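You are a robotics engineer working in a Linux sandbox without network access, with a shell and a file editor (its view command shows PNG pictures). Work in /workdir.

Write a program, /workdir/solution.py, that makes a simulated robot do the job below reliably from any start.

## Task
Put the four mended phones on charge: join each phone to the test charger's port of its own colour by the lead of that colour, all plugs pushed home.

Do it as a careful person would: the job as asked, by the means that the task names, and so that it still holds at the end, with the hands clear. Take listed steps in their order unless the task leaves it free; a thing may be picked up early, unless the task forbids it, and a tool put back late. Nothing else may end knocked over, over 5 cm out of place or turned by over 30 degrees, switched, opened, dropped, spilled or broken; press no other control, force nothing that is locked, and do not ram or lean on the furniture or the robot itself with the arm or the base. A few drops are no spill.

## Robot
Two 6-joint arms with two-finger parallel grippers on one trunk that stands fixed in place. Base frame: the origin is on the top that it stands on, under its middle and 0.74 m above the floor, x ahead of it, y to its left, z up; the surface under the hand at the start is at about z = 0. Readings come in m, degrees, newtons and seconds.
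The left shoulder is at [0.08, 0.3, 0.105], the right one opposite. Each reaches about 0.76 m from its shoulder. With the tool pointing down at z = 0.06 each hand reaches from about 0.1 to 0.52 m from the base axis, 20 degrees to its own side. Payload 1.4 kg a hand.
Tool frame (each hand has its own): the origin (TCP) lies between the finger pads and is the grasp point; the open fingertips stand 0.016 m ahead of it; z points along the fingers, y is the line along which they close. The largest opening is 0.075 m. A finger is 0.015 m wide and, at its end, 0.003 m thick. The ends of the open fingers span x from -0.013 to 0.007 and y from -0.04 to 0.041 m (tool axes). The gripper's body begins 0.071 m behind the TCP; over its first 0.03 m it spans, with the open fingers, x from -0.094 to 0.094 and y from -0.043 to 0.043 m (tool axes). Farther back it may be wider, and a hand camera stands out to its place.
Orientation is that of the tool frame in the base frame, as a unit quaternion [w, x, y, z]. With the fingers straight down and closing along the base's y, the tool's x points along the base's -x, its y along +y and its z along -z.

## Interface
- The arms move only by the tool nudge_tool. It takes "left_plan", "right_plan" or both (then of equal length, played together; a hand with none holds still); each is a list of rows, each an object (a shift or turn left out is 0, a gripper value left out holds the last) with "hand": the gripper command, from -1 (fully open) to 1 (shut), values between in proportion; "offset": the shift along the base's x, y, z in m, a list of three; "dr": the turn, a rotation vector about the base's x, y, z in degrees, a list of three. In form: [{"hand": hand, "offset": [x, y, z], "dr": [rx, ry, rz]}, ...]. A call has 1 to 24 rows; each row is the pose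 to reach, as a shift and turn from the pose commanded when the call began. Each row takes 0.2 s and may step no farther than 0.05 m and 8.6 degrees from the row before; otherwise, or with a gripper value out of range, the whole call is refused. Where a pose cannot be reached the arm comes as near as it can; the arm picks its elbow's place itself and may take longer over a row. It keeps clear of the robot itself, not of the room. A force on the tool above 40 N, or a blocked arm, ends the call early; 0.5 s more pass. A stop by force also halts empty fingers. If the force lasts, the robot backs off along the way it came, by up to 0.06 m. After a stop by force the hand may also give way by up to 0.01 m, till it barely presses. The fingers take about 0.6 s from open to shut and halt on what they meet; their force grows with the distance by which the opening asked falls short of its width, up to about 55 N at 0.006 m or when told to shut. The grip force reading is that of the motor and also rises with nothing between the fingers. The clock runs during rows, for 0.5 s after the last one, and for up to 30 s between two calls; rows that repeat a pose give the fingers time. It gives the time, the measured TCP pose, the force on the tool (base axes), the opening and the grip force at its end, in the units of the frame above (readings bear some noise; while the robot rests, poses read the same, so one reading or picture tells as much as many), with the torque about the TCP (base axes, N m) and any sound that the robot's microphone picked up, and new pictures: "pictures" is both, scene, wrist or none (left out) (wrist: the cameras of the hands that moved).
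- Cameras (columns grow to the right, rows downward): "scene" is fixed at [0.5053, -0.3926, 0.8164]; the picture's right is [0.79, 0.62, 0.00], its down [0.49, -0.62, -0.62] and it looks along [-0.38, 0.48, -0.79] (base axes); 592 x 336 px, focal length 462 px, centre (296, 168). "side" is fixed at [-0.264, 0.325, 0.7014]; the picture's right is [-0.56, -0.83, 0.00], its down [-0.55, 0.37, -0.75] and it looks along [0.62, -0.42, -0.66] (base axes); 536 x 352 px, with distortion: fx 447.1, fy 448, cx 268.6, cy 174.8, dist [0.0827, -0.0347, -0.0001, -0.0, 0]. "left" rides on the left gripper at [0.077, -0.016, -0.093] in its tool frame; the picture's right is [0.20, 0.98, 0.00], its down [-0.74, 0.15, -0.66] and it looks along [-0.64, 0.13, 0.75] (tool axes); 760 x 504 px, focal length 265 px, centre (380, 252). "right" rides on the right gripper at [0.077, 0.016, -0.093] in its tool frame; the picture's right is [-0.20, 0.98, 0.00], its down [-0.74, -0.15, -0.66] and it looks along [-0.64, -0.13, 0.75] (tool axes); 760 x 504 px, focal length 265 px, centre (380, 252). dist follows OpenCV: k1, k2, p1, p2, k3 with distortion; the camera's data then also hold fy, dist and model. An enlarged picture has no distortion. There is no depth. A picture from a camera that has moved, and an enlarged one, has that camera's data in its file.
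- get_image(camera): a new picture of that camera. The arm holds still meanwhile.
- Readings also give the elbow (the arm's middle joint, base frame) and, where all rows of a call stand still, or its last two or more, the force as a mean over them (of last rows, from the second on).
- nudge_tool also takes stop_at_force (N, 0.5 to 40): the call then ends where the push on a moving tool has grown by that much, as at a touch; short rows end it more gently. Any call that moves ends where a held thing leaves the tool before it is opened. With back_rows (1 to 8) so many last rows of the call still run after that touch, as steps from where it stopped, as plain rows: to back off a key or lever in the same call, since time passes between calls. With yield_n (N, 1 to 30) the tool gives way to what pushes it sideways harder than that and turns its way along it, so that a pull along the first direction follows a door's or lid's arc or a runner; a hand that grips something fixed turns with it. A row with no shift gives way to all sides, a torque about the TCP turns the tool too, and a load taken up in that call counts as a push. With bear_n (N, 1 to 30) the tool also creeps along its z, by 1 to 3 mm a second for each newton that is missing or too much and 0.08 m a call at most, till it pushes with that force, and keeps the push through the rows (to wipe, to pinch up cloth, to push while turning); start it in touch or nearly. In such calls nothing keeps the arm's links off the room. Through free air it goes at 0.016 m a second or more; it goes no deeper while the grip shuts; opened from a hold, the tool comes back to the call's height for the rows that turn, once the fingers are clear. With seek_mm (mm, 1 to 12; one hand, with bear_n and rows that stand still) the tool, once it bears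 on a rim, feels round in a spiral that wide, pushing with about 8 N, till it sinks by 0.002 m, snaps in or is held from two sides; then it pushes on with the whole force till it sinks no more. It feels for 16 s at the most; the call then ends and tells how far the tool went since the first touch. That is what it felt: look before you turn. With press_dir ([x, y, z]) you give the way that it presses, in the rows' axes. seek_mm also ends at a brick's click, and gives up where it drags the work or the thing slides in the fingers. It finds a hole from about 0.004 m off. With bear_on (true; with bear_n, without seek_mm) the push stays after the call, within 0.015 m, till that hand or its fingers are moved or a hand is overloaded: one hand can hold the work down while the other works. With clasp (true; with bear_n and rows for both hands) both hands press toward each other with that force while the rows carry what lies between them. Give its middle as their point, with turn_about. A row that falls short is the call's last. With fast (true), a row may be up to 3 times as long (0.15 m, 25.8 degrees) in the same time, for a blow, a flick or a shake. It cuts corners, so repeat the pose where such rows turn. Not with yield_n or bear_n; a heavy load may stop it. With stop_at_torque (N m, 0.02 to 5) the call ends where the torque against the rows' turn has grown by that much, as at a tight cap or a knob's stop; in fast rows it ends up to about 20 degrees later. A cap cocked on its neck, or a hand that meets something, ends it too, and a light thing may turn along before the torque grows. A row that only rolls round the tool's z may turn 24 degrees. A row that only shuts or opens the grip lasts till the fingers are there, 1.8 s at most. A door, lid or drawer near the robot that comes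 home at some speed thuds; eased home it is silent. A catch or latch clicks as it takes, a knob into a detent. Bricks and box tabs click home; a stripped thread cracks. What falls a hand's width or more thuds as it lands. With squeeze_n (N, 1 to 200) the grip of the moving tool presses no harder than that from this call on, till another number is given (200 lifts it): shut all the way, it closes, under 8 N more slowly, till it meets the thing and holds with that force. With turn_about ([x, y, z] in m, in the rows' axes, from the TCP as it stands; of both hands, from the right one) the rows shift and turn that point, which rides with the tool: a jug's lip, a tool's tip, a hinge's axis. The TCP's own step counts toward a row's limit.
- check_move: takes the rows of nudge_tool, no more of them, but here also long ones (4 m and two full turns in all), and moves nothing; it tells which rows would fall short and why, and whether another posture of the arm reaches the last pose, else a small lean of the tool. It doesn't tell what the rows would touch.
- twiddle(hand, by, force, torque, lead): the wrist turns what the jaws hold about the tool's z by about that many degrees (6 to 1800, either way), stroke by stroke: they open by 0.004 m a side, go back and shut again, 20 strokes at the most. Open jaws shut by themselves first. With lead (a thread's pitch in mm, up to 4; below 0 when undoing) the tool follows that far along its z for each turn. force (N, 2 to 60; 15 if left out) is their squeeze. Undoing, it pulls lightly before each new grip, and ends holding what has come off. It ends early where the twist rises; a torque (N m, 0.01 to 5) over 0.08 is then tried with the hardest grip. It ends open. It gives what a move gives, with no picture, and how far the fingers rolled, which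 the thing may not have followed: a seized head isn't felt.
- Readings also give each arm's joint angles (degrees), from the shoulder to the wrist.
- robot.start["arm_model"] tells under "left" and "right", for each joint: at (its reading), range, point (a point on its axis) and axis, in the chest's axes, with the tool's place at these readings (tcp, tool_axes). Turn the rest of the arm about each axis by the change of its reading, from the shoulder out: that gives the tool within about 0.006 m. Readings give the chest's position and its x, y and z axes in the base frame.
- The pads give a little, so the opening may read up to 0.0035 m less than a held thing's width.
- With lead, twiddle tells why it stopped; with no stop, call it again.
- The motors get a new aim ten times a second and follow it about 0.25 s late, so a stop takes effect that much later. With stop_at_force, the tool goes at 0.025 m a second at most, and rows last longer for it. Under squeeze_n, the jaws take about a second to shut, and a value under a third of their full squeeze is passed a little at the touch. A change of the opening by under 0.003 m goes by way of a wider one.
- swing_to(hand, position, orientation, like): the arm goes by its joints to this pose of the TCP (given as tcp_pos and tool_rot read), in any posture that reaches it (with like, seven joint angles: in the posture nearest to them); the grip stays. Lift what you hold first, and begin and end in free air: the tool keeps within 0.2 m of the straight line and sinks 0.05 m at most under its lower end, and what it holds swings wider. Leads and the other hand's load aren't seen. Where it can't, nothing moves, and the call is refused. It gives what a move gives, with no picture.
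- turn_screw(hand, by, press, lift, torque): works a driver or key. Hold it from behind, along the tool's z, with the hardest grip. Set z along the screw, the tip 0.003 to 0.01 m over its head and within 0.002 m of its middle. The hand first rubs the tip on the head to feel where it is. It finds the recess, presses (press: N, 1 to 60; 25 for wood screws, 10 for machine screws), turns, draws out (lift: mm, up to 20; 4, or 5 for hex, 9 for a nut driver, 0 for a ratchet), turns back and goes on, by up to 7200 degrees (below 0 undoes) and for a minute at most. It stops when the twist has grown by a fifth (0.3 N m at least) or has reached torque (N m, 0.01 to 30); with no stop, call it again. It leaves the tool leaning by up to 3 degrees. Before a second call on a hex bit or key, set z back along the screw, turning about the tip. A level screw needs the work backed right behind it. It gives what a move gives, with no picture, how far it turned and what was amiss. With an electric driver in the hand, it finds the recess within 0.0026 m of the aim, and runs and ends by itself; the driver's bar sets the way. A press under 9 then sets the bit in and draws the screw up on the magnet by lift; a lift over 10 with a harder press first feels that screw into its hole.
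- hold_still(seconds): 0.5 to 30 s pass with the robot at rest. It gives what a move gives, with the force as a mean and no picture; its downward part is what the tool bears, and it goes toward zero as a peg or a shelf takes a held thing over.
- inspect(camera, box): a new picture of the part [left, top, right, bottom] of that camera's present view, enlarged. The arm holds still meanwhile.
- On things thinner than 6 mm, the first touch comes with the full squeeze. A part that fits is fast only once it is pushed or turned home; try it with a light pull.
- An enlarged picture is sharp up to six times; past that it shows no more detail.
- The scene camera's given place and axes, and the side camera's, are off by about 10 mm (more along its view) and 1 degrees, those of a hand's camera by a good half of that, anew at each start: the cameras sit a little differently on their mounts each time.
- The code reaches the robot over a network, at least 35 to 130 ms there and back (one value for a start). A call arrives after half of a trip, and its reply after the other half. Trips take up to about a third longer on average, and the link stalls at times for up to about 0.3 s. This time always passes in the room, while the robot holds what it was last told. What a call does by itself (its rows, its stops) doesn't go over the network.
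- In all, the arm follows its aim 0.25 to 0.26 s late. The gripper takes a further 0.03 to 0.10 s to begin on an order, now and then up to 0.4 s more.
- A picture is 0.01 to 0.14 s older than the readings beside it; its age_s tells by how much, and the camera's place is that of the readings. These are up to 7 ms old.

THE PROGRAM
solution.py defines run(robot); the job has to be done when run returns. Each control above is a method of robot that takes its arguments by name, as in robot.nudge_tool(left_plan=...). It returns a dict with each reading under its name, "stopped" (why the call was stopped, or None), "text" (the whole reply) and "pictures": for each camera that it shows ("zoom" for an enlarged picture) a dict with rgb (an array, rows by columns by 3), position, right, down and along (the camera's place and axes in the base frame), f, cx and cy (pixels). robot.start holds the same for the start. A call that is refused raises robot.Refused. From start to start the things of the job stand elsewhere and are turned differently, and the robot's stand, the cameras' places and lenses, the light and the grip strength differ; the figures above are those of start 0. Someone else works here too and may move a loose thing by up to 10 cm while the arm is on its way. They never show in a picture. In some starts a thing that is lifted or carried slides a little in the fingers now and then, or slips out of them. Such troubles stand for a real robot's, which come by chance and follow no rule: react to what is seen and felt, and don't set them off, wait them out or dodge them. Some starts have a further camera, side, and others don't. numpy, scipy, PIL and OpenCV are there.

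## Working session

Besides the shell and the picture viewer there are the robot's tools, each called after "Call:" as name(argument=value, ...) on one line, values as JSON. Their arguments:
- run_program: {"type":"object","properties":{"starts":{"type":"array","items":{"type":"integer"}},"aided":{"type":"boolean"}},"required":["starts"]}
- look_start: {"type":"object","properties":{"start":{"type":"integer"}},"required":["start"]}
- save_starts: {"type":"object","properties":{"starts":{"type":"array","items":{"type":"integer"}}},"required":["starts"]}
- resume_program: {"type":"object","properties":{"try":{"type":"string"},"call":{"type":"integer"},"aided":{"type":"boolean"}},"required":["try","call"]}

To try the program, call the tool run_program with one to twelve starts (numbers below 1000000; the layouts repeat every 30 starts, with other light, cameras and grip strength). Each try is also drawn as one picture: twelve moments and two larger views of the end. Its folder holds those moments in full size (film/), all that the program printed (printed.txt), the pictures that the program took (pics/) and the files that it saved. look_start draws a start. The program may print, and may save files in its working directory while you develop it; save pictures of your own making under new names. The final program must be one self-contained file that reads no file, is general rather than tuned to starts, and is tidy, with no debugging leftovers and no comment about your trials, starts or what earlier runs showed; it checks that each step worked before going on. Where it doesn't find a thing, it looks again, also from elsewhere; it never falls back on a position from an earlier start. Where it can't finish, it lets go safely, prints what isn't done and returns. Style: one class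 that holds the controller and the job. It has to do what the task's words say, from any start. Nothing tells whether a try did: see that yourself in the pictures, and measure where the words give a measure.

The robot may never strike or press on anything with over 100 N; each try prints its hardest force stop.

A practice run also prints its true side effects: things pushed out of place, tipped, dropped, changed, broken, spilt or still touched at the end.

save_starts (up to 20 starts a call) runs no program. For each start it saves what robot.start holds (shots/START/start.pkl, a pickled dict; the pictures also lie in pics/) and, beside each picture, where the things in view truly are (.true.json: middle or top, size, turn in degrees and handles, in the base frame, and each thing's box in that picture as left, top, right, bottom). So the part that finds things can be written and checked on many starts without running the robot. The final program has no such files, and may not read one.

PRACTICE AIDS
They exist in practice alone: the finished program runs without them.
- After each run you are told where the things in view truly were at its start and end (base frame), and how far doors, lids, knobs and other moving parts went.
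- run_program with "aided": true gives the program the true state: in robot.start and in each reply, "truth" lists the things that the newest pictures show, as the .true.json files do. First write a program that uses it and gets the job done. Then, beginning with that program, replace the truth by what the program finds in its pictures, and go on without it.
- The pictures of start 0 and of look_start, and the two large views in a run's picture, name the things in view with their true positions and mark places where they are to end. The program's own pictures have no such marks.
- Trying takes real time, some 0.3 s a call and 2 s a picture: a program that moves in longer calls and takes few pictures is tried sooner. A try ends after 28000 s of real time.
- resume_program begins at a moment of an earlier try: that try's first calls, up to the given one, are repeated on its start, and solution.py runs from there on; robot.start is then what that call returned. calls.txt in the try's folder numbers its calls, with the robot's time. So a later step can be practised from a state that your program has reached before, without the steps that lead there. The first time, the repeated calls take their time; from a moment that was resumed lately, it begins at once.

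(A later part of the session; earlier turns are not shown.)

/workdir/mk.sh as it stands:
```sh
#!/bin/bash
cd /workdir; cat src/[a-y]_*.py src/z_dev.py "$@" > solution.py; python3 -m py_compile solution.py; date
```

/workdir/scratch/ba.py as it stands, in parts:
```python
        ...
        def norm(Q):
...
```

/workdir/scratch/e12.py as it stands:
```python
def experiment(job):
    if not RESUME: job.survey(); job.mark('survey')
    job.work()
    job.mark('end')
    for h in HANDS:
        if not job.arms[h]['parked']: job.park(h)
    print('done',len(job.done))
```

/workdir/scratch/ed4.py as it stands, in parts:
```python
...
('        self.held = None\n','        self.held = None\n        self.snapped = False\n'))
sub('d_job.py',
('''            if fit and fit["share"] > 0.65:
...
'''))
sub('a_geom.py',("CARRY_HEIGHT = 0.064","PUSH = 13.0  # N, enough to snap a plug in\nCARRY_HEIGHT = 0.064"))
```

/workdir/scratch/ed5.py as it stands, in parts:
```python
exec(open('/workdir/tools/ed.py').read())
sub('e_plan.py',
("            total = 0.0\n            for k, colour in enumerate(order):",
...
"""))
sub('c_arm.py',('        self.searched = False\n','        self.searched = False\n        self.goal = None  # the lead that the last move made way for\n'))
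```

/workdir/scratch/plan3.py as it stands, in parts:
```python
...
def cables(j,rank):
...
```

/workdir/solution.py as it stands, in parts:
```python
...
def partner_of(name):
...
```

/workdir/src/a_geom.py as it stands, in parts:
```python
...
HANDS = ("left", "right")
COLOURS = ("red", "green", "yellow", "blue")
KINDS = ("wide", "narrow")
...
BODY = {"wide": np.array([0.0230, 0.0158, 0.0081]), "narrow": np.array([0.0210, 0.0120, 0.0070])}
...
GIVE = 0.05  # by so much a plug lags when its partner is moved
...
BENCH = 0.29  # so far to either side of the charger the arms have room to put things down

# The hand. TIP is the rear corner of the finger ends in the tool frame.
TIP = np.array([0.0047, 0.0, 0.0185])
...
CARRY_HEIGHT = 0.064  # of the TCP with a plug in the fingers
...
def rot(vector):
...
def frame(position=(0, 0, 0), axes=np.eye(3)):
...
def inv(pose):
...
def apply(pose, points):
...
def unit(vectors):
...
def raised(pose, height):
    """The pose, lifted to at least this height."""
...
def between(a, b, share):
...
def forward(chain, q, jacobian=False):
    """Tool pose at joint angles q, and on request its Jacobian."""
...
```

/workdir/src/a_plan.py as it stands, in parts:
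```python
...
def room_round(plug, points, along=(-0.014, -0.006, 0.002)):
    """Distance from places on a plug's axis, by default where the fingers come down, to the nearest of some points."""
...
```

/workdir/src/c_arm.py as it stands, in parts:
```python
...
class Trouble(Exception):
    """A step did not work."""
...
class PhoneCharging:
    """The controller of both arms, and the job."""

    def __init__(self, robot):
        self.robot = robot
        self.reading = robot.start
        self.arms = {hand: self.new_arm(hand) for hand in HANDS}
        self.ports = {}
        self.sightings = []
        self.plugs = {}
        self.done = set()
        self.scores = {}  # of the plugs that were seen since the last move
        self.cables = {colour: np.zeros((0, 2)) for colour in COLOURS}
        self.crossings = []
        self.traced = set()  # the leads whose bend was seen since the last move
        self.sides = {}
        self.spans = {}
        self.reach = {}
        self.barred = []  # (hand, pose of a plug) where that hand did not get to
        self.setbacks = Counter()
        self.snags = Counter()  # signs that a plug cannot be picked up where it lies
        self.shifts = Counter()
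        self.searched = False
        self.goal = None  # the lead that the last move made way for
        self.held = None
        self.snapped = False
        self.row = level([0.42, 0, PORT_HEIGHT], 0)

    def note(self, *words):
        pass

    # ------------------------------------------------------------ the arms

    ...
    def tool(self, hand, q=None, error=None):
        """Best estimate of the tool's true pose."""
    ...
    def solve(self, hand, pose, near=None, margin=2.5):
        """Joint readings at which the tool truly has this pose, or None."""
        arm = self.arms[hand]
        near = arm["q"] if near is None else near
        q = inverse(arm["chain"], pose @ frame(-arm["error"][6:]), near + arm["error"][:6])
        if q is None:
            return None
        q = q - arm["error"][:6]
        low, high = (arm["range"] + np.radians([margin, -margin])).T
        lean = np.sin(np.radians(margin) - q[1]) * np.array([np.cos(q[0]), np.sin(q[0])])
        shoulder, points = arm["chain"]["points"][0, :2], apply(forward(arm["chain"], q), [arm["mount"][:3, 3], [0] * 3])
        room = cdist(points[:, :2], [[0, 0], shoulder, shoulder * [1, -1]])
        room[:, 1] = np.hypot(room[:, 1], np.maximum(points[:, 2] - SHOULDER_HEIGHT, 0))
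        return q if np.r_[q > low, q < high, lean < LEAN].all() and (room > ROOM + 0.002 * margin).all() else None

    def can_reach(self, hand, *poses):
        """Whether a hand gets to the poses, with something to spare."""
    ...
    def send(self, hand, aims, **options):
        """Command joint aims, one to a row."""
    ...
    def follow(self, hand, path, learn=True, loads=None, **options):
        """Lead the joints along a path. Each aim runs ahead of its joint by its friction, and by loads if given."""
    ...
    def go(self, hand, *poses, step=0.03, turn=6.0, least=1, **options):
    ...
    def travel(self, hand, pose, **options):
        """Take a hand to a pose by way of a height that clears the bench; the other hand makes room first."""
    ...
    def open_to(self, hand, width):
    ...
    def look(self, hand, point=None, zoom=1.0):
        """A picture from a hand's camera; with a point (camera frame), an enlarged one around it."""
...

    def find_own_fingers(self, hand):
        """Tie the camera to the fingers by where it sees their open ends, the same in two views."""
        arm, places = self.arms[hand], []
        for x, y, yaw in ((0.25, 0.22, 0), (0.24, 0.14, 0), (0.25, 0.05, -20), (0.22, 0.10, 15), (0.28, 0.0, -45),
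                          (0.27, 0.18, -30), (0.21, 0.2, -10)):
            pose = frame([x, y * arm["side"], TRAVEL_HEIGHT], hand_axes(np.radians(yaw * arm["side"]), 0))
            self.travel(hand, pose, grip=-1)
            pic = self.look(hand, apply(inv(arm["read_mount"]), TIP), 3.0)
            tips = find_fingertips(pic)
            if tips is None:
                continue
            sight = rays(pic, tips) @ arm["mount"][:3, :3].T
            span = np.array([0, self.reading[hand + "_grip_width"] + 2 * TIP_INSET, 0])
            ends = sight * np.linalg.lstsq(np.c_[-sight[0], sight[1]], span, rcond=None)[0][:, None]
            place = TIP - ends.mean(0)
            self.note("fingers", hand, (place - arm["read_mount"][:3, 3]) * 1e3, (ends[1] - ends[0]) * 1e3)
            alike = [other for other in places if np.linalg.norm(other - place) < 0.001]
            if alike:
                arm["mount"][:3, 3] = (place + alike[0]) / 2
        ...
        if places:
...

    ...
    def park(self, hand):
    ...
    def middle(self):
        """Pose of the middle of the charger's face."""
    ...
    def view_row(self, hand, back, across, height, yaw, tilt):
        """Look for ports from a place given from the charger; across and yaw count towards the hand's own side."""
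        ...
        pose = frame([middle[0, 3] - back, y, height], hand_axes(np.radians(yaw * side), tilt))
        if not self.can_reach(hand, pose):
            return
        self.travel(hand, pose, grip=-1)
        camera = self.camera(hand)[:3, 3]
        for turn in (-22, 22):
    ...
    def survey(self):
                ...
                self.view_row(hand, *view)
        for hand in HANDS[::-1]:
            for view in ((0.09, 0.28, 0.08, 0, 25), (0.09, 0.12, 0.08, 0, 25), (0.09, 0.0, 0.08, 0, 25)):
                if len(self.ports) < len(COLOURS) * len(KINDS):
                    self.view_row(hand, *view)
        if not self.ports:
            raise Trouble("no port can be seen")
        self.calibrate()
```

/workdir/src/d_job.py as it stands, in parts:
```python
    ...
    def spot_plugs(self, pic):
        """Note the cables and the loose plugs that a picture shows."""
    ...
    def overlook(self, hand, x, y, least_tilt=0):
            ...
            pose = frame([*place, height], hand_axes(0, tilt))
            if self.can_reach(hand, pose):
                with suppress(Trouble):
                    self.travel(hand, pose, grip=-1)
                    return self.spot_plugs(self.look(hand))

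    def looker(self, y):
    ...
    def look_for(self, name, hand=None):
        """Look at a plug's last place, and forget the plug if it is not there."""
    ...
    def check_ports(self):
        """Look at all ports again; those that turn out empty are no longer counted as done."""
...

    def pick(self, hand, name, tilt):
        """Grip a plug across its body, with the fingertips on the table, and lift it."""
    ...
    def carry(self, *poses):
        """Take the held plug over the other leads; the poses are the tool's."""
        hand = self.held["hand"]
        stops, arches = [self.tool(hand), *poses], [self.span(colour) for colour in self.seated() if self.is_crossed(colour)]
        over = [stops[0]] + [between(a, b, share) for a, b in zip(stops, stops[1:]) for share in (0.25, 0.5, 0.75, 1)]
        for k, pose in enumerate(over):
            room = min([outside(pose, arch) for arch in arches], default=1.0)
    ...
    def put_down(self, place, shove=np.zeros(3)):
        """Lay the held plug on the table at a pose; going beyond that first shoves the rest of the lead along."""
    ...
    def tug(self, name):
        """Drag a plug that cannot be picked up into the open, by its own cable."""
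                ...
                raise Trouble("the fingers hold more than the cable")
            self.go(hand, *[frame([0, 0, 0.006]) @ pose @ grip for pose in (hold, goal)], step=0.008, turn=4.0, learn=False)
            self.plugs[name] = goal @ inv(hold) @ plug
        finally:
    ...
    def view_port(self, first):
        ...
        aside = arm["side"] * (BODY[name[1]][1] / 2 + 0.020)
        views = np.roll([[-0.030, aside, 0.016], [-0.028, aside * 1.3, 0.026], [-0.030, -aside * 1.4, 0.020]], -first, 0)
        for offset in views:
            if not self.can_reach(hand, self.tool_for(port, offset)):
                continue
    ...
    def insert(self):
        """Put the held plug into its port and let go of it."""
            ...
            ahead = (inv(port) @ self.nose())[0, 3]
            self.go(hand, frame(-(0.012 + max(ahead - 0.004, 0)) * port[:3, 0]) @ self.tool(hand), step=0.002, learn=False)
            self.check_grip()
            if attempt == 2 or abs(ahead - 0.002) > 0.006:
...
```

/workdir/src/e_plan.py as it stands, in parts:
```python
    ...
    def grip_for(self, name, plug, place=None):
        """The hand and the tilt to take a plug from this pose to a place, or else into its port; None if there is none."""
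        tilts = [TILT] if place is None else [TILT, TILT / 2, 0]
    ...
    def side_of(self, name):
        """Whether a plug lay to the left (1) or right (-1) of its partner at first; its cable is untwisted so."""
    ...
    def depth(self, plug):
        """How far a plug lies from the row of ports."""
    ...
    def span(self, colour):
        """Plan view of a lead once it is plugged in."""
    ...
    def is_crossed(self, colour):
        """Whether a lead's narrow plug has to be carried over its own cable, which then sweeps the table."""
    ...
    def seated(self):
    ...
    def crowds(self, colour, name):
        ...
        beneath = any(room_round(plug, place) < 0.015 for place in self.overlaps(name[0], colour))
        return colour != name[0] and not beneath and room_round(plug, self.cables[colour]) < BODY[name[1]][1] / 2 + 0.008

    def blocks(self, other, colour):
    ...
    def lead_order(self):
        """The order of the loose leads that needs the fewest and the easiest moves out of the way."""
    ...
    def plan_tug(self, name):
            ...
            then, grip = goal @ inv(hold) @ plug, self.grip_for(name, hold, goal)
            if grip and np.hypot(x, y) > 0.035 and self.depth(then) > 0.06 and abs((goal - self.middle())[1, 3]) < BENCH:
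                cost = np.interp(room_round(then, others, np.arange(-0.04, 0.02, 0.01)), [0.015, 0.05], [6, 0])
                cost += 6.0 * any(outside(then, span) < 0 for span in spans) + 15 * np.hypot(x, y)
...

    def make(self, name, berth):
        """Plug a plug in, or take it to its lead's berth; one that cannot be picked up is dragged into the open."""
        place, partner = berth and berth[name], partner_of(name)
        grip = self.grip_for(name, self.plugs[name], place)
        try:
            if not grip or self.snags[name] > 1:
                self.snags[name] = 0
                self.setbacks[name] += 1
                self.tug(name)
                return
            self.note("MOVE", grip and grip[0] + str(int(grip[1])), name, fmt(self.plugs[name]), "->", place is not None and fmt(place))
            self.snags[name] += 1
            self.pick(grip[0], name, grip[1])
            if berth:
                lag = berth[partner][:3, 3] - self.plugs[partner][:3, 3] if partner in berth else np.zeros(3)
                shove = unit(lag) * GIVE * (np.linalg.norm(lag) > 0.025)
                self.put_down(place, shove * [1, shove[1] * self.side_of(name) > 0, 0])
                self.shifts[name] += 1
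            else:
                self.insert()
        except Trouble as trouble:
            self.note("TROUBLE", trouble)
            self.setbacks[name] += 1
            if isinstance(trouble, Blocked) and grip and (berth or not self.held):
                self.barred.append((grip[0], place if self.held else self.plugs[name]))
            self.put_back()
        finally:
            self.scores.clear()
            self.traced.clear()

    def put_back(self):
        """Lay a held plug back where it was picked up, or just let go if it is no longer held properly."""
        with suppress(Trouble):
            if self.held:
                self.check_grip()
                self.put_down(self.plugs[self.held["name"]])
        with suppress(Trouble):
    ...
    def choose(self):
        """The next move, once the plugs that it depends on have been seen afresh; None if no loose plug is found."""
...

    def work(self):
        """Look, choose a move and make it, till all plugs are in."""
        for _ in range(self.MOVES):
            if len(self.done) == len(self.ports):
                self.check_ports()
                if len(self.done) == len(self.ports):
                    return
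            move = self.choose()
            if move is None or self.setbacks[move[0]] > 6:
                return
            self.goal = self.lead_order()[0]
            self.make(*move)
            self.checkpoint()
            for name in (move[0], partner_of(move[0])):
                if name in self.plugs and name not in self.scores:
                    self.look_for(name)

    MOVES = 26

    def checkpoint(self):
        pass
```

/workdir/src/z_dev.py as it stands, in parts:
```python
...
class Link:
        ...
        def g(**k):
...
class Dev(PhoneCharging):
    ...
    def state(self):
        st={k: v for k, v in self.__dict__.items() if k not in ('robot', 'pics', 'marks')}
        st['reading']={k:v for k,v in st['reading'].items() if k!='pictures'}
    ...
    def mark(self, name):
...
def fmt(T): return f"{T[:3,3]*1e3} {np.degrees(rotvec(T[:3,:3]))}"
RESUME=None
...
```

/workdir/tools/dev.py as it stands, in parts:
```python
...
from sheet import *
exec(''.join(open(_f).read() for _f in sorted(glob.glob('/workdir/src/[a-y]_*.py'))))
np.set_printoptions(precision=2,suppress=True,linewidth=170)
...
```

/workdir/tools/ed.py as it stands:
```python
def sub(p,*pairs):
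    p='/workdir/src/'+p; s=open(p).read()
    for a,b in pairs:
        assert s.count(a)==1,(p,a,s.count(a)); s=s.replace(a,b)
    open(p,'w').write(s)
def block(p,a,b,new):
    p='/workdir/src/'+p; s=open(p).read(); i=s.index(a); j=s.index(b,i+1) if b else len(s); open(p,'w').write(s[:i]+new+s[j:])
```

```bash
cd /workdir && cat > scratch/ed6.py <<'E'
exec(open('/workdir/tools/ed.py').read())
block('e_plan.py','    def make(self, name, berth):','    def put_back(self):','''    def make(self, name, berth):
        """Plug a plug in, or take it to its lead's berth; one that cannot be picked up is dragged into the open."""
        plug, place, partner = self.plugs[name], berth and berth[name], partner_of(name)
        grip = self.snags[name] < 2 and self.grip_for(name, plug, place)
        try:
            if not grip:
                self.snags[name] = 0
                self.setbacks[name] += 1
                self.tug(name)
                return
            self.note("MOVE", grip and grip[0] + str(int(grip[1])), name, fmt(self.plugs[name]), "->", place is not None and fmt(place))
            self.snags[name] += 1
            self.pick(name, *grip)
            if berth:
                lag = berth[partner][:3, 3] - self.plugs[partner][:3, 3] if partner in berth else np.zeros(3)
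                shove = unit(lag) * GIVE * (np.linalg.norm(lag) > 0.025)
                self.put_down(place, shove * [1, shove[1] * self.side_of(name) > 0, 0])
                self.shifts[name] += 1
            else:
                self.insert()
        except Trouble as trouble:
            self.note("TROUBLE", trouble)
            self.setbacks[name] += 1
            if isinstance(trouble, Blocked) and grip and (berth or not self.held):
                self.barred.append((grip[0], place if self.held else plug))
            self.put_back()
        finally:
            self.scores.clear()
            self.traced.clear()

''')
block('e_plan.py','    def work(self):',None,'''    def work(self):
        """Look, choose a move and make it, till all plugs are in and a last look finds no port empty."""
        for _ in range(MOST_MOVES):
            if len(self.done) == len(self.ports):
                self.check_ports()
                if len(self.done) == len(self.ports):
                    return
            move = self.choose()
            if move is None:
                raise Trouble("no loose plug can be found")
            if self.setbacks[move[0]] > MOST_SETBACKS:
                raise Trouble("too many attempts have failed")
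            self.goal = self.lead_order()[0]
            self.make(*move)
            self.note_checkpoint()
            for name in (move[0], partner_of(move[0])):
                if name in self.plugs and name not in self.scores:
                    self.look_for(name)

    def run(self):
        """Do the job, leave both hands empty and clear, and tell what is not done."""
        try:
            self.survey()
            self.work()
        except (Trouble, self.robot.Refused) as trouble:
            print(f"Stopped: {trouble}.")
        finally:
            self.put_back()
            for hand, arm in self.arms.items():
                if not arm["parked"]:
                    with suppress(Trouble):
                        self.park(hand)
        missing = [f"{kind} {colour}" for colour, kind in product(COLOURS, KINDS) if (colour, kind) not in self.done]
        print("Not plugged in: " + ", ".join(missing) + "." if missing else "All four phones are on charge.")


def run(robot):
    PhoneCharging(robot).run()
''')
sub('a_geom.py',("# The hand. TIP","MOST_MOVES = 40\nMOST_SETBACKS = 8  # with one plug\n\n# The hand. TIP"))
sub('d_job.py',("    def pick(self, hand, name, tilt):","    def pick(self, name, hand, tilt):"),
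('''                with suppress(Trouble):
                    self.travel(hand, pose, grip=-1)
                    return self.spot_plugs(self.look(hand))
''','''                if self.take_view(hand, pose):
                    self.spot_plugs(self.look(hand))
                    return
'''),
('''            if self.can_reach(hand, pose):
                if self.take_view(hand, pose):
                    self.spot_plugs(self.look(hand))
                    return
''','''            if self.take_view(hand, pose):
                self.spot_plugs(self.look(hand))
                return
'''))
sub('c_arm.py',
('''    def find_own_fingers(self, hand):''','''    def take_view(self, hand, pose):
        """Take the open hand to a pose to look from; tells whether it got there."""
        if self.can_reach(hand, pose):
            with suppress(Trouble):
                self.travel(hand, pose, grip=-1)
                return True
        return False

    def find_own_fingers(self, hand):'''),
('''            self.travel(hand, pose, grip=-1)
            pic = self.look(hand, apply(inv(arm["read_mount"]), TIP), 3.0)
''','''            if not self.take_view(hand, pose):
                continue
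            pic = self.look(hand, apply(inv(arm["read_mount"]), TIP), 3.0)
'''),
('''        if not self.can_reach(hand, pose):
            return
        self.travel(hand, pose, grip=-1)
        camera''','''        if not self.take_view(hand, pose):
            return
        camera'''),
('''        for hand in HANDS[::-1]:
            for view in ((0.09, 0.28, 0.08, 0, 25), (0.09, 0.12, 0.08, 0, 25), (0.09, 0.0, 0.08, 0, 25)):
                if len(self.ports) < len(COLOURS) * len(KINDS):
                    self.view_row(hand, *view)
        if not self.ports:
            raise Trouble("no port can be seen")
''','''        for back, hand, across in product((0.09, 0.04), HANDS[::-1], (0.28, 0.22, 0.12, 0.0)):
            if len(self.ports) < len(COLOURS) * len(KINDS):
                self.view_row(hand, back, across, 0.08, 0, 25)
        if len(self.ports) < len(COLOURS) * len(KINDS):
            raise Trouble("not all ports can be seen")
'''),
('''    def note(self, *words):
        pass

''','''    def note(self, *words): pass
    def note_checkpoint(self): pass

'''))
sub('z_dev.py',("    def checkpoint(self):","    def note_checkpoint(self):"))
open('/workdir/scratch/e12.py','w').write('''def experiment(job):
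    if RESUME: job.survey=lambda: None
    else:
        survey=job.survey
        def s(): survey(); del job.survey; job.mark('survey')
        job.survey=s
    job.run(); job.__dict__.pop('survey',None); job.mark('end')
''')
sub('z_dev.py',("not in ('robot', 'pics', 'marks')}","not in ('robot', 'pics', 'marks', 'survey')}"))
E
python3 scratch/ed6.py
cat > fin.py <<'E'
#!/usr/bin/env python3
"""Build the tidy single file from src/, leaving out the development notes."""
import ast,glob,re,sys
text=''.join(open(f).read() for f in sorted(glob.glob('/workdir/src/[a-y]_*.py')))
lines=text.split('\n'); drop=set()
for n in ast.walk(ast.parse(text)):
    call=isinstance(n,ast.Expr) and isinstance(n.value,ast.Call) and getattr(n.value.func,'attr','') in ('note','note_checkpoint')
    if call or isinstance(n,ast.FunctionDef) and n.name in ('note','note_checkpoint'): drop|=set(range(n.lineno-1,n.end_lineno))
text='\n'.join(l for k,l in enumerate(lines) if k not in drop)
text=re.sub(r'\n\n\n+(    )',r'\n\n\1',text)
tree=ast.parse(text); names=[n.id for n in ast.walk(tree) if isinstance(n,ast.Name) and isinstance(n.ctx,ast.Load)]+[n.attr for n in ast.walk(tree) if isinstance(n,ast.Attribute) and isinstance(n.ctx,ast.Load)]
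for n in ast.walk(tree):
    if isinstance(n,ast.FunctionDef):
        if n.name not in names and n.name!='__init__': print('unused def',n.name)
        loc={m.id for m in ast.walk(n) if isinstance(m,ast.Name) and isinstance(m.ctx,ast.Load)}
        for m in ast.walk(n):
            if isinstance(m,ast.Name) and isinstance(m.ctx,ast.Store) and m.id not in loc and m.id!='_': print('unused local',n.name,m.id)
            if isinstance(m,ast.arg) and m.arg not in loc and m.arg!='self': print('unused arg',n.name,m.arg)
    if isinstance(n,ast.Attribute) and isinstance(n.ctx,ast.Store) and n.attr not in names: print('unused attr',n.attr)
for n in tree.body:
    for name in ([t.id for t in n.targets] if isinstance(n,ast.Assign) else [a.asname or a.name for a in n.names] if isinstance(n,(ast.Import,ast.ImportFrom)) else []):
        if name not in names: print('unused',name)
for k,l in enumerate(text.split('\n')):
    if len(l)>120: print('long',k+1,len(l),l.strip()[:60])
open(sys.argv[1] if len(sys.argv)>1 else '/workdir/solution.py','w').write(text); print(len(text.split('\n')),'lines')
E
python3 fin.py scratch/final.py
```

```text
long 715 121 shoulder, points = arm["chain"]["points"][0, :2], apply(forw
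long 1201 125 stops, arches = [self.tool(hand), *poses], [self.span(colour
long 1245 124 self.go(hand, *[frame([0, 0, 0.006]) @ pose @ grip for pose 
long 1258 121 views = np.roll([[-0.030, aside, 0.016], [-0.028, aside * 1.
long 1329 121 self.follow(hand, path, learn=False, loads=np.outer(np.linsp
long 1356 123 self.go(hand, frame(-(0.012 + max(ahead - 0.004, 0)) * port[
long 1380 123 """The hand and the tilt to take a plug from this pose to a 
long 1453 121 return colour != name[0] and not beneath and room_round(plug
long 1570 121 if grip and np.hypot(x, y) > 0.035 and self.depth(then) > 0.
1709 lines
```

```bash
cd /workdir && cat > scratch/ed7.py <<'E'
exec(open('/workdir/tools/ed.py').read())
sub('c_arm.py',
('''        shoulder, points = arm["chain"]["points"][0, :2], apply(forward(arm["chain"], q), [arm["mount"][:3, 3], [0] * 3])
''','''        shoulder = arm["chain"]["points"][0, :2]
        points = apply(forward(arm["chain"], q), [arm["mount"][:3, 3], [0, 0, 0]])
'''))
sub('d_job.py',
('''        hand = self.held["hand"]
        stops, arches = [self.tool(hand), *poses], [self.span(colour) for colour in self.seated() if self.is_crossed(colour)]
''','''        hand = self.held["hand"]
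        stops = [self.tool(hand), *poses]
        arches = [self.span(colour) for colour in self.seated() if self.is_crossed(colour)]
'''),
('''            self.go(hand, *[frame([0, 0, 0.006]) @ pose @ grip for pose in (hold, goal)], step=0.008, turn=4.0, learn=False)
''','''            lift = frame([0, 0, 0.006])
            self.go(hand, lift @ hold @ grip, lift @ goal @ grip, step=0.008, turn=4.0, learn=False)
'''),
('''        views = np.roll([[-0.030, aside, 0.016], [-0.028, aside * 1.3, 0.026], [-0.030, -aside * 1.4, 0.020]], -first, 0)
        for offset in views:
''','''        views = [[-0.030, aside, 0.016], [-0.028, aside * 1.3, 0.026], [-0.030, -aside * 1.4, 0.020]]
        for offset in np.roll(views, -first, 0):
'''),
('''        with suppress(Trouble):
            self.follow(hand, path, learn=False, loads=np.outer(np.linspace(0, 1, len(path)) ** 1.5 * force, per_newton))
''','''        with suppress(Trouble):
            loads = np.outer(np.linspace(0, 1, len(path)) ** 1.5 * force, per_newton)
            self.follow(hand, path, learn=False, loads=loads)
'''),
('''            self.go(hand, frame(-(0.012 + max(ahead - 0.004, 0)) * port[:3, 0]) @ self.tool(hand), step=0.002, learn=False)
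''','''            back = frame(-max(ahead + 0.008, 0.012) * port[:3, 0])
            self.go(hand, back @ self.tool(hand), step=0.002, learn=False)
'''))
sub('e_plan.py',
('"""The hand and the tilt to take a plug from this pose to a place, or else into its port; None if there is none."""',
 '"""The hand and the tilt to take a plug from this pose to a place, or else into its port; or None."""'),
('''        return colour != name[0] and not beneath and room_round(plug, self.cables[colour]) < BODY[name[1]][1] / 2 + 0.008
''','''        close = room_round(plug, self.cables[colour]) < BODY[name[1]][1] / 2 + 0.008
        return colour != name[0] and close and not beneath
'''),
('''            if grip and np.hypot(x, y) > 0.035 and self.depth(then) > 0.06 and abs((goal - self.middle())[1, 3]) < BENCH:
''','''            on_bench = self.depth(then) > 0.06 and abs(goal[1, 3] - self.middle()[1, 3]) < BENCH
            if grip and on_bench and np.hypot(x, y) > 0.035:
'''))
E
python3 scratch/ed7.py; python3 fin.py scratch/final.py
cat scratch/e12.py > scratch/e16.py; cat >> scratch/e16.py <<'E'
# simulated faults, to practise the recovery
class Dev(Dev):
    def rng(self):
        if 'g' not in self.__dict__: self.g=np.random.default_rng(int(self.robot.start['pictures']['left']['rgb'].sum())%100000); self.left={'drop':2,'slide':2,'move':1}
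        return self.g
    def due(self,what,p):
        if self.rng().random()<p and self.left[what]>0: self.left[what]-=1; return True
    def carry(self,*poses):
        hand=self.held['hand']
        if self.due('drop',0.14):
            share=self.g.choice([0.0,0.3,0.6,1.0]); mid=between(self.tool(hand),poses[-1],share)
            PhoneCharging.carry(self,mid if share in (0,1) else raised(mid,CARRY_HEIGHT))
            self.note('NOTE drop',share,fmt(self.tool(hand))); self.open_to(hand,0.035); self.send(hand,[self.arms[hand]['aim']]*4,grip=1)
        elif self.due('slide',0.14):
            d=np.r_[self.g.uniform(-5,5),0,self.g.uniform(-4,4)]/1e3; a=self.g.uniform(-8,8)
            self.held['pose']=self.held['pose']@frame(d,rot([0,np.radians(a),0])); self.note('NOTE slide',d*1e3,round(a))
        return PhoneCharging.carry(self,*poses)
    def make(self,name,berth):
        if self.due('move',0.1):
            d=self.g.uniform(-0.06,0.06,2); p=frame([min(d[0],0),d[1],0])@self.plugs[name]
            if self.grip_for(name,p,berth and berth[name]): self.plugs[name]=p; self.note('NOTE moved',d*1e3)
        return PhoneCharging.make(self,name,berth)
E
./mk.sh scratch/e16.py
```

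```text
1716 lines
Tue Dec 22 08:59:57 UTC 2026
```

Call:
run_program(starts=[132,126,127,128,129,135,136,138])

```text
start 132: the program ran to its end; ended at 717 s after 355 calls; force stops 0; side effects: none; picture: runs/033_start132/film.png
truly, at the start (base frame, m): green lead middle [0.197, -0.03, 0.002]; wide green plug middle [0.262, 0.037, 0.004], turned -67.0 degrees; narrow green plug middle [0.291, -0.029, 0.004], turned -67.0 degrees; red lead middle [0.201, 0.282, 0.002]; wide red plug middle [0.274, 0.222, 0.004], turned -106.0 degrees; narrow red plug middle [0.294, 0.291, 0.004], turned -106.0 degrees; blue lead middle [0.192, -0.164, 0.002]; wide blue plug middle [0.272, -0.113, 0.004], turned -80.0 degrees; narrow blue plug middle [0.284, -0.184, 0.004], turned -80.0 degrees; yellow lead middle [0.256, 0.095, 0.002]; wide yellow plug middle [0.332, 0.032, 0.004], turned -101.0 degrees; narrow yellow plug middle [0.345, 0.103, 0.004], turned -101.0 degrees; green phone middle [0.459, 0.275, 0.031], turned -90.0 degrees; large camera middle [0.365, -0.309, 0.016], turned -86.0 degrees; logic board middle [0.365, -0.365, 0.015], turned -86.0 degrees; red phone middle [0.459, 0.187, 0.031], turned -90.0 degrees
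truly, at the end (base frame, m): green lead middle [0.314, 0.189, 0.017]; wide green plug middle [0.373, 0.078, 0.031], turned -90.0 degrees; narrow green plug middle [0.373, 0.275, 0.031], turned -90.0 degrees; red lead middle [0.288, 0.152, 0.019]; wide red plug middle [0.373, 0.114, 0.031], turned -90.0 degrees; narrow red plug middle [0.373, 0.187, 0.031], turned -90.0 degrees; blue lead middle [0.287, -0.028, 0.021]; wide blue plug middle [0.373, 0.006, 0.031], turned -90.0 degrees; narrow blue plug middle [0.373, -0.067, 0.031], turned -90.0 degrees; yellow lead middle [0.313, -0.056, 0.023]; wide yellow plug middle [0.373, 0.042, 0.031], turned -90.0 degrees; narrow yellow plug middle [0.373, -0.155, 0.031], turned -90.0 degrees; large camera middle [0.365, -0.309, 0.016], turned -86.0 degrees; green phone middle [0.459, 0.275, 0.031], turned -90.0 degrees; logic board middle [0.365, -0.365, 0.015], turned -86.0 degrees; small camera middle [0.289, -0.309, 0.016], turned -90.0 degrees
All four phones are on charge.

start 126: the program ran to its end; ended at 660 s after 327 calls; force stops 0; side effects: none; picture: runs/033_start126/film.png
truly, at the start (base frame, m): green lead middle [0.252, 0.029, 0.002]; wide green plug middle [0.337, 0.079, 0.004], turned -90.0 degrees; narrow green plug middle [0.337, 0.007, 0.004], turned -90.0 degrees; red lead middle [0.179, 0.084, 0.002]; wide red plug middle [0.273, 0.077, 0.004], turned -72.0 degrees; narrow red plug middle [0.25, 0.145, 0.004], turned -72.0 degrees; blue lead middle [0.317, -0.245, 0.002]; wide blue plug middle [0.375, -0.171, 0.004], turned -61.0 degrees; narrow blue plug middle [0.41, -0.234, 0.004], turned -61.0 degrees; yellow lead middle [0.329, 0.141, 0.002]; wide yellow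 plug middle [0.414, 0.1, 0.004], turned -94.0 degrees; narrow yellow plug middle [0.419, 0.171, 0.004], turned -94.0 degrees; large camera middle [0.415, -0.359, 0.016], turned -86.0 degrees; small camera middle [0.339, -0.359, 0.016], turned -90.0 degrees; green phone middle [0.509, 0.225, 0.031], turned -90.0 degrees; logic board middle [0.415, -0.415, 0.015], turned -86.0 degrees
truly, at the end (base frame, m): green lead middle [0.362, 0.127, 0.024]; wide green plug middle [0.423, 0.028, 0.031], turned -91.0 degrees; narrow green plug middle [0.423, 0.225, 0.031], turned -90.0 degrees; red lead middle [0.337, 0.099, 0.022]; wide red plug middle [0.423, 0.064, 0.031], turned -90.0 degrees; narrow red plug middle [0.423, 0.137, 0.031], turned -90.0 degrees; blue lead middle [0.338, -0.08, 0.017]; wide blue plug middle [0.423, -0.044, 0.031], turned -90.0 degrees; narrow blue plug middle [0.423, -0.117, 0.031], turned -90.0 degrees; yellow lead middle [0.389, -0.122, 0.026]; wide yellow plug middle [0.423, -0.008, 0.031], turned -90.0 degrees; narrow yellow plug middle [0.423, -0.205, 0.031], turned -90.0 degrees; large camera middle [0.415, -0.359, 0.016], turned -86.0 degrees; small camera middle [0.339, -0.359, 0.016], turned -90.0 degrees; logic board middle [0.415, -0.415, 0.015], turned -86.0 degrees; selfie camera middle [0.349, -0.415, 0.015], turned -85.0 degrees
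All four phones are on charge.

start 127: the program ran to its end; ended at 718 s after 352 calls; force stops 0; side effects: none; picture: runs/033_start127/film.png
truly, at the start (base frame, m): green lead middle [0.268, -0.034, 0.002]; wide green plug middle [0.357, -0.005, 0.004], turned -94.0 degrees; narrow green plug middle [0.351, -0.077, 0.004], turned -94.0 degrees; red lead middle [0.223, 0.231, 0.002]; wide red plug middle [0.298, 0.174, 0.004], turned -104.0 degrees; narrow red plug middle [0.315, 0.244, 0.004], turned -104.0 degrees; blue lead middle [0.247, -0.126, 0.002]; wide blue plug middle [0.341, -0.138, 0.004], turned -120.0 degrees; narrow blue plug middle [0.305, -0.2, 0.004], turned -120.0 degrees; yellow lead middle [0.296, 0.122, 0.002]; wide yellow plug middle [0.383, 0.122, 0.004], turned -77.0 degrees; narrow yellow plug middle [0.366, 0.192, 0.004], turned -77.0 degrees; large camera middle [0.415, -0.359, 0.016], turned -86.0 degrees; small camera middle [0.339, -0.359, 0.016], turned -90.0 degrees; green phone middle [0.509, 0.225, 0.031], turned -90.0 degrees; logic board middle [0.415, -0.415, 0.015], turned -86.0 degrees
truly, at the end (base frame, m): green lead middle [0.357, 0.131, 0.026]; wide green plug middle [0.423, 0.028, 0.031], turned -90.0 degrees; narrow green plug middle [0.423, 0.225, 0.031], turned -90.0 degrees; red lead middle [0.339, 0.104, 0.016]; wide red plug middle [0.423, 0.064, 0.031], turned -90.0 degrees; narrow red plug middle [0.423, 0.137, 0.031], turned -90.0 degrees; blue lead middle [0.339, -0.072, 0.017]; wide blue plug middle [0.423, -0.044, 0.031], turned -90.0 degrees; narrow blue plug middle [0.423, -0.117, 0.031], turned -89.0 degrees; yellow lead middle [0.387, -0.122, 0.016]; wide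 yellow plug middle [0.423, -0.008, 0.031], turned -90.0 degrees; narrow yellow plug middle [0.423, -0.205, 0.031], turned -90.0 degrees; small camera middle [0.339, -0.359, 0.016], turned -90.0 degrees; large camera middle [0.415, -0.359, 0.016], turned -86.0 degrees; selfie camera middle [0.349, -0.415, 0.015], turned -85.0 degrees; camera bezel middle [0.257, -0.359, 0.015], turned -90.0 degrees
All four phones are on charge.

start 128: the program ran to its end; ended at 710 s after 352 calls; force stops 0; side effects: none; picture: runs/033_start128/film.png
truly, at the start (base frame, m): green lead middle [0.28, -0.05, 0.002]; wide green plug middle [0.371, -0.028, 0.004], turned -99.0 degrees; narrow green plug middle [0.36, -0.099, 0.004], turned -99.0 degrees; red lead middle [0.225, 0.254, 0.002]; wide red plug middle [0.288, 0.184, 0.004], turned -115.0 degrees; narrow red plug middle [0.318, 0.249, 0.004], turned -115.0 degrees; blue lead middle [0.188, -0.17, 0.002]; wide blue plug middle [0.265, -0.115, 0.004], turned -77.0 degrees; narrow blue plug middle [0.281, -0.185, 0.004], turned -77.0 degrees; yellow lead middle [0.298, 0.036, 0.002]; wide yellow plug middle [0.39, 0.016, 0.004], turned -80.0 degrees; narrow yellow plug middle [0.377, 0.086, 0.004], turned -80.0 degrees; large camera middle [0.415, -0.359, 0.016], turned -86.0 degrees; small camera middle [0.339, -0.359, 0.016], turned -90.0 degrees; green phone middle [0.509, 0.225, 0.031], turned -90.0 degrees; logic board middle [0.415, -0.415, 0.015], turned -86.0 degrees
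truly, at the end (base frame, m): green lead middle [0.363, 0.139, 0.021]; wide green plug middle [0.423, 0.028, 0.031], turned -90.0 degrees; narrow green plug middle [0.423, 0.225, 0.031], turned -90.0 degrees; red lead middle [0.339, 0.102, 0.016]; wide red plug middle [0.423, 0.064, 0.031], turned -90.0 degrees; narrow red plug middle [0.423, 0.137, 0.031], turned -90.0 degrees; blue lead middle [0.339, -0.071, 0.017]; wide blue plug middle [0.423, -0.044, 0.031], turned -90.0 degrees; narrow blue plug middle [0.423, -0.117, 0.031], turned -90.0 degrees; yellow lead middle [0.361, -0.108, 0.023]; wide yellow plug middle [0.423, -0.008, 0.031], turned -90.0 degrees; narrow yellow plug middle [0.423, -0.205, 0.031], turned -90.0 degrees; small camera middle [0.339, -0.359, 0.016], turned -90.0 degrees; large camera middle [0.415, -0.359, 0.016], turned -86.0 degrees; selfie camera middle [0.349, -0.415, 0.015], turned -85.0 degrees; logic board middle [0.415, -0.415, 0.015], turned -86.0 degrees
All four phones are on charge.

start 129: the program ran to its end; ended at 742 s after 351 calls; force stops 0; side effects: none; picture: runs/033_start129/film.png
truly, at the start (base frame, m): green lead middle [0.241, -0.023, 0.002]; wide green plug middle [0.334, -0.03, 0.004], turned -117.0 degrees; narrow green plug middle [0.302, -0.094, 0.004], turned -117.0 degrees; red lead middle [0.258, 0.261, 0.002]; wide red plug middle [0.321, 0.191, 0.004], turned -115.0 degrees; narrow red plug middle [0.351, 0.256, 0.004], turned -115.0 degrees; blue lead middle [0.321, -0.113, 0.002]; wide blue plug middle [0.402, -0.055, 0.004], turned -110.0 degrees; narrow blue plug middle [0.378, -0.122, 0.004], turned -110.0 degrees; yellow lead middle [0.303, 0.144, 0.002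]; wide yellow plug middle [0.376, 0.085, 0.004], turned -106.0 degrees; narrow yellow plug middle [0.396, 0.154, 0.004], turned -106.0 degrees; large camera middle [0.415, -0.359, 0.016], turned -86.0 degrees; small camera middle [0.339, -0.359, 0.016], turned -90.0 degrees; green phone middle [0.509, 0.225, 0.031], turned -90.0 degrees; logic board middle [0.415, -0.415, 0.015], turned -86.0 degrees
truly, at the end (base frame, m): green lead middle [0.359, 0.129, 0.024]; wide green plug middle [0.423, 0.028, 0.031], turned -90.0 degrees; narrow green plug middle [0.423, 0.225, 0.031], turned -90.0 degrees; red lead middle [0.337, 0.1, 0.02]; wide red plug middle [0.423, 0.064, 0.031], turned -90.0 degrees; narrow red plug middle [0.423, 0.137, 0.031], turned -90.0 degrees; blue lead middle [0.365, -0.126, 0.025]; wide blue plug middle [0.423, -0.044, 0.032], turned -90.0 degrees; narrow blue plug middle [0.423, -0.117, 0.031], turned -90.0 degrees; yellow lead middle [0.364, -0.119, 0.019]; wide yellow plug middle [0.423, -0.008, 0.031], turned -90.0 degrees; narrow yellow plug middle [0.423, -0.205, 0.031], turned -90.0 degrees; small camera middle [0.339, -0.359, 0.016], turned -90.0 degrees; large camera middle [0.415, -0.359, 0.016], turned -86.0 degrees; selfie camera middle [0.349, -0.415, 0.015], turned -85.0 degrees; camera bezel middle [0.257, -0.359, 0.015], turned -90.0 degrees
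All four phones are on charge.

start 135: the program ran to its end; ended at 706 s after 339 calls; force stops 0; side effects: none; picture: runs/033_start135/film.png
truly, at the start (base frame, m): green lead middle [0.284, -0.011, 0.002]; wide green plug middle [0.368, 0.03, 0.004], turned -87.0 degrees; narrow green plug middle [0.372, -0.042, 0.004], turned -87.0 degrees; red lead middle [0.291, 0.251, 0.002]; wide red plug middle [0.372, 0.205, 0.004], turned -99.0 degrees; narrow red plug middle [0.381, 0.273, 0.004], turned -97.0 degrees; blue lead middle [0.284, -0.113, 0.002]; wide blue plug middle [0.377, -0.096, 0.004], turned -103.0 degrees; narrow blue plug middle [0.361, -0.167, 0.004], turned -103.0 degrees; yellow lead middle [0.321, 0.165, 0.002]; wide yellow plug middle [0.382, 0.094, 0.004], turned -117.0 degrees; narrow yellow plug middle [0.415, 0.158, 0.004], turned -117.0 degrees; large camera middle [0.415, -0.309, 0.016], turned -86.0 degrees; small camera middle [0.339, -0.309, 0.016], turned -90.0 degrees; logic board middle [0.415, -0.365, 0.015], turned -86.0 degrees; selfie camera middle [0.349, -0.365, 0.015], turned -85.0 degrees
truly, at the end (base frame, m): green lead middle [0.36, 0.188, 0.024]; wide green plug middle [0.423, 0.078, 0.031], turned -90.0 degrees; narrow green plug middle [0.423, 0.275, 0.031], turned -90.0 degrees; red lead middle [0.339, 0.153, 0.016]; wide red plug middle [0.423, 0.114, 0.031], turned -90.0 degrees; narrow red plug middle [0.423, 0.187, 0.031], turned -90.0 degrees; blue lead middle [0.337, -0.031, 0.019]; wide blue plug middle [0.423, 0.006, 0.031], turned -90.0 degrees; narrow blue plug middle [0.423, -0.067, 0.031], turned -90.0 degrees; yellow lead middle [0.361, -0.065, 0.023]; wide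 yellow plug middle [0.423, 0.042, 0.031], turned -90.0 degrees; narrow yellow plug middle [0.423, -0.155, 0.031], turned -90.0 degrees; large camera middle [0.415, -0.309, 0.016], turned -86.0 degrees; small camera middle [0.339, -0.309, 0.016], turned -90.0 degrees; selfie camera middle [0.349, -0.365, 0.015], turned -85.0 degrees; logic board middle [0.415, -0.365, 0.015], turned -86.0 degrees
All four phones are on charge.

start 136: the program ran to its end; ended at 683 s after 332 calls; force stops 0; side effects: none; picture: runs/033_start136/film.png
truly, at the start (base frame, m): green lead middle [0.292, -0.075, 0.002]; wide green plug middle [0.352, -0.003, 0.004], turned -62.0 degrees; narrow green plug middle [0.386, -0.067, 0.004], turned -62.0 degrees; red lead middle [0.232, 0.232, 0.002]; wide red plug middle [0.319, 0.196, 0.004], turned -90.0 degrees; narrow red plug middle [0.319, 0.268, 0.004], turned -90.0 degrees; blue lead middle [0.193, -0.144, 0.002]; wide blue plug middle [0.287, -0.136, 0.004], turned -108.0 degrees; narrow blue plug middle [0.265, -0.204, 0.004], turned -108.0 degrees; yellow lead middle [0.305, 0.156, 0.002]; wide yellow plug middle [0.386, 0.117, 0.004], turned -99.0 degrees; narrow yellow plug middle [0.397, 0.188, 0.004], turned -99.0 degrees; large camera middle [0.415, -0.359, 0.016], turned -86.0 degrees; small camera middle [0.339, -0.359, 0.016], turned -90.0 degrees; green phone middle [0.509, 0.225, 0.031], turned -90.0 degrees; logic board middle [0.415, -0.415, 0.015], turned -86.0 degrees
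truly, at the end (base frame, m): green lead middle [0.357, 0.133, 0.025]; wide green plug middle [0.423, 0.028, 0.031], turned -90.0 degrees; narrow green plug middle [0.423, 0.225, 0.031], turned -90.0 degrees; red lead middle [0.339, 0.103, 0.016]; wide red plug middle [0.423, 0.064, 0.031], turned -90.0 degrees; narrow red plug middle [0.423, 0.137, 0.031], turned -90.0 degrees; blue lead middle [0.339, -0.072, 0.017]; wide blue plug middle [0.423, -0.044, 0.031], turned -90.0 degrees; narrow blue plug middle [0.423, -0.117, 0.03], turned -90.0 degrees; yellow lead middle [0.361, -0.114, 0.022]; wide yellow plug middle [0.423, -0.008, 0.031], turned -90.0 degrees; narrow yellow plug middle [0.423, -0.205, 0.031], turned -90.0 degrees; small camera middle [0.339, -0.359, 0.016], turned -90.0 degrees; large camera middle [0.415, -0.359, 0.016], turned -86.0 degrees; selfie camera middle [0.349, -0.415, 0.015], turned -85.0 degrees; camera bezel middle [0.257, -0.359, 0.015], turned -90.0 degrees
All four phones are on charge.

start 138: the program ran to its end; ended at 729 s after 348 calls; force stops 0; side effects: none; picture: runs/033_start138/film.png
truly, at the start (base frame, m): green lead middle [0.275, -0.045, 0.002]; wide green plug middle [0.367, -0.024, 0.004], turned -100.0 degrees; narrow green plug middle [0.354, -0.095, 0.004], turned -100.0 degrees; red lead middle [0.302, 0.268, 0.002]; wide red plug middle [0.359, 0.193, 0.004], turned -120.0 degrees; narrow red plug middle [0.395, 0.256, 0.004], turned -120.0 degrees; blue lead middle [0.203, -0.189, 0.002]; wide blue plug middle [0.279, -0.134, 0.004], turned -77.0 degrees; narrow blue plug middle [0.295, -0.205, 0.004], turned -77.0 degrees; yellow lead middle [0.23, 0.063, 0.002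]; wide yellow plug middle [0.305, 0.006, 0.004], turned -105.0 degrees; narrow yellow plug middle [0.323, 0.076, 0.004], turned -105.0 degrees; large camera middle [0.415, -0.359, 0.016], turned -86.0 degrees; small camera middle [0.339, -0.359, 0.016], turned -90.0 degrees; green phone middle [0.509, 0.225, 0.031], turned -90.0 degrees; logic board middle [0.415, -0.415, 0.015], turned -86.0 degrees
truly, at the end (base frame, m): green lead middle [0.364, 0.139, 0.017]; wide green plug middle [0.423, 0.028, 0.031], turned -90.0 degrees; narrow green plug middle [0.423, 0.225, 0.031], turned -90.0 degrees; red lead middle [0.338, 0.101, 0.019]; wide red plug middle [0.423, 0.064, 0.031], turned -90.0 degrees; narrow red plug middle [0.423, 0.137, 0.031], turned -90.0 degrees; blue lead middle [0.339, -0.072, 0.017]; wide blue plug middle [0.423, -0.044, 0.031], turned -90.0 degrees; narrow blue plug middle [0.423, -0.117, 0.031], turned -90.0 degrees; yellow lead middle [0.361, -0.109, 0.024]; wide yellow plug middle [0.423, -0.008, 0.031], turned -90.0 degrees; narrow yellow plug middle [0.423, -0.205, 0.031], turned -90.0 degrees; small camera middle [0.339, -0.359, 0.016], turned -90.0 degrees; large camera middle [0.415, -0.359, 0.016], turned -86.0 degrees; selfie camera middle [0.349, -0.415, 0.015], turned -85.0 degrees; logic board middle [0.415, -0.415, 0.015], turned -86.0 degrees
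All four phones are on charge.
```

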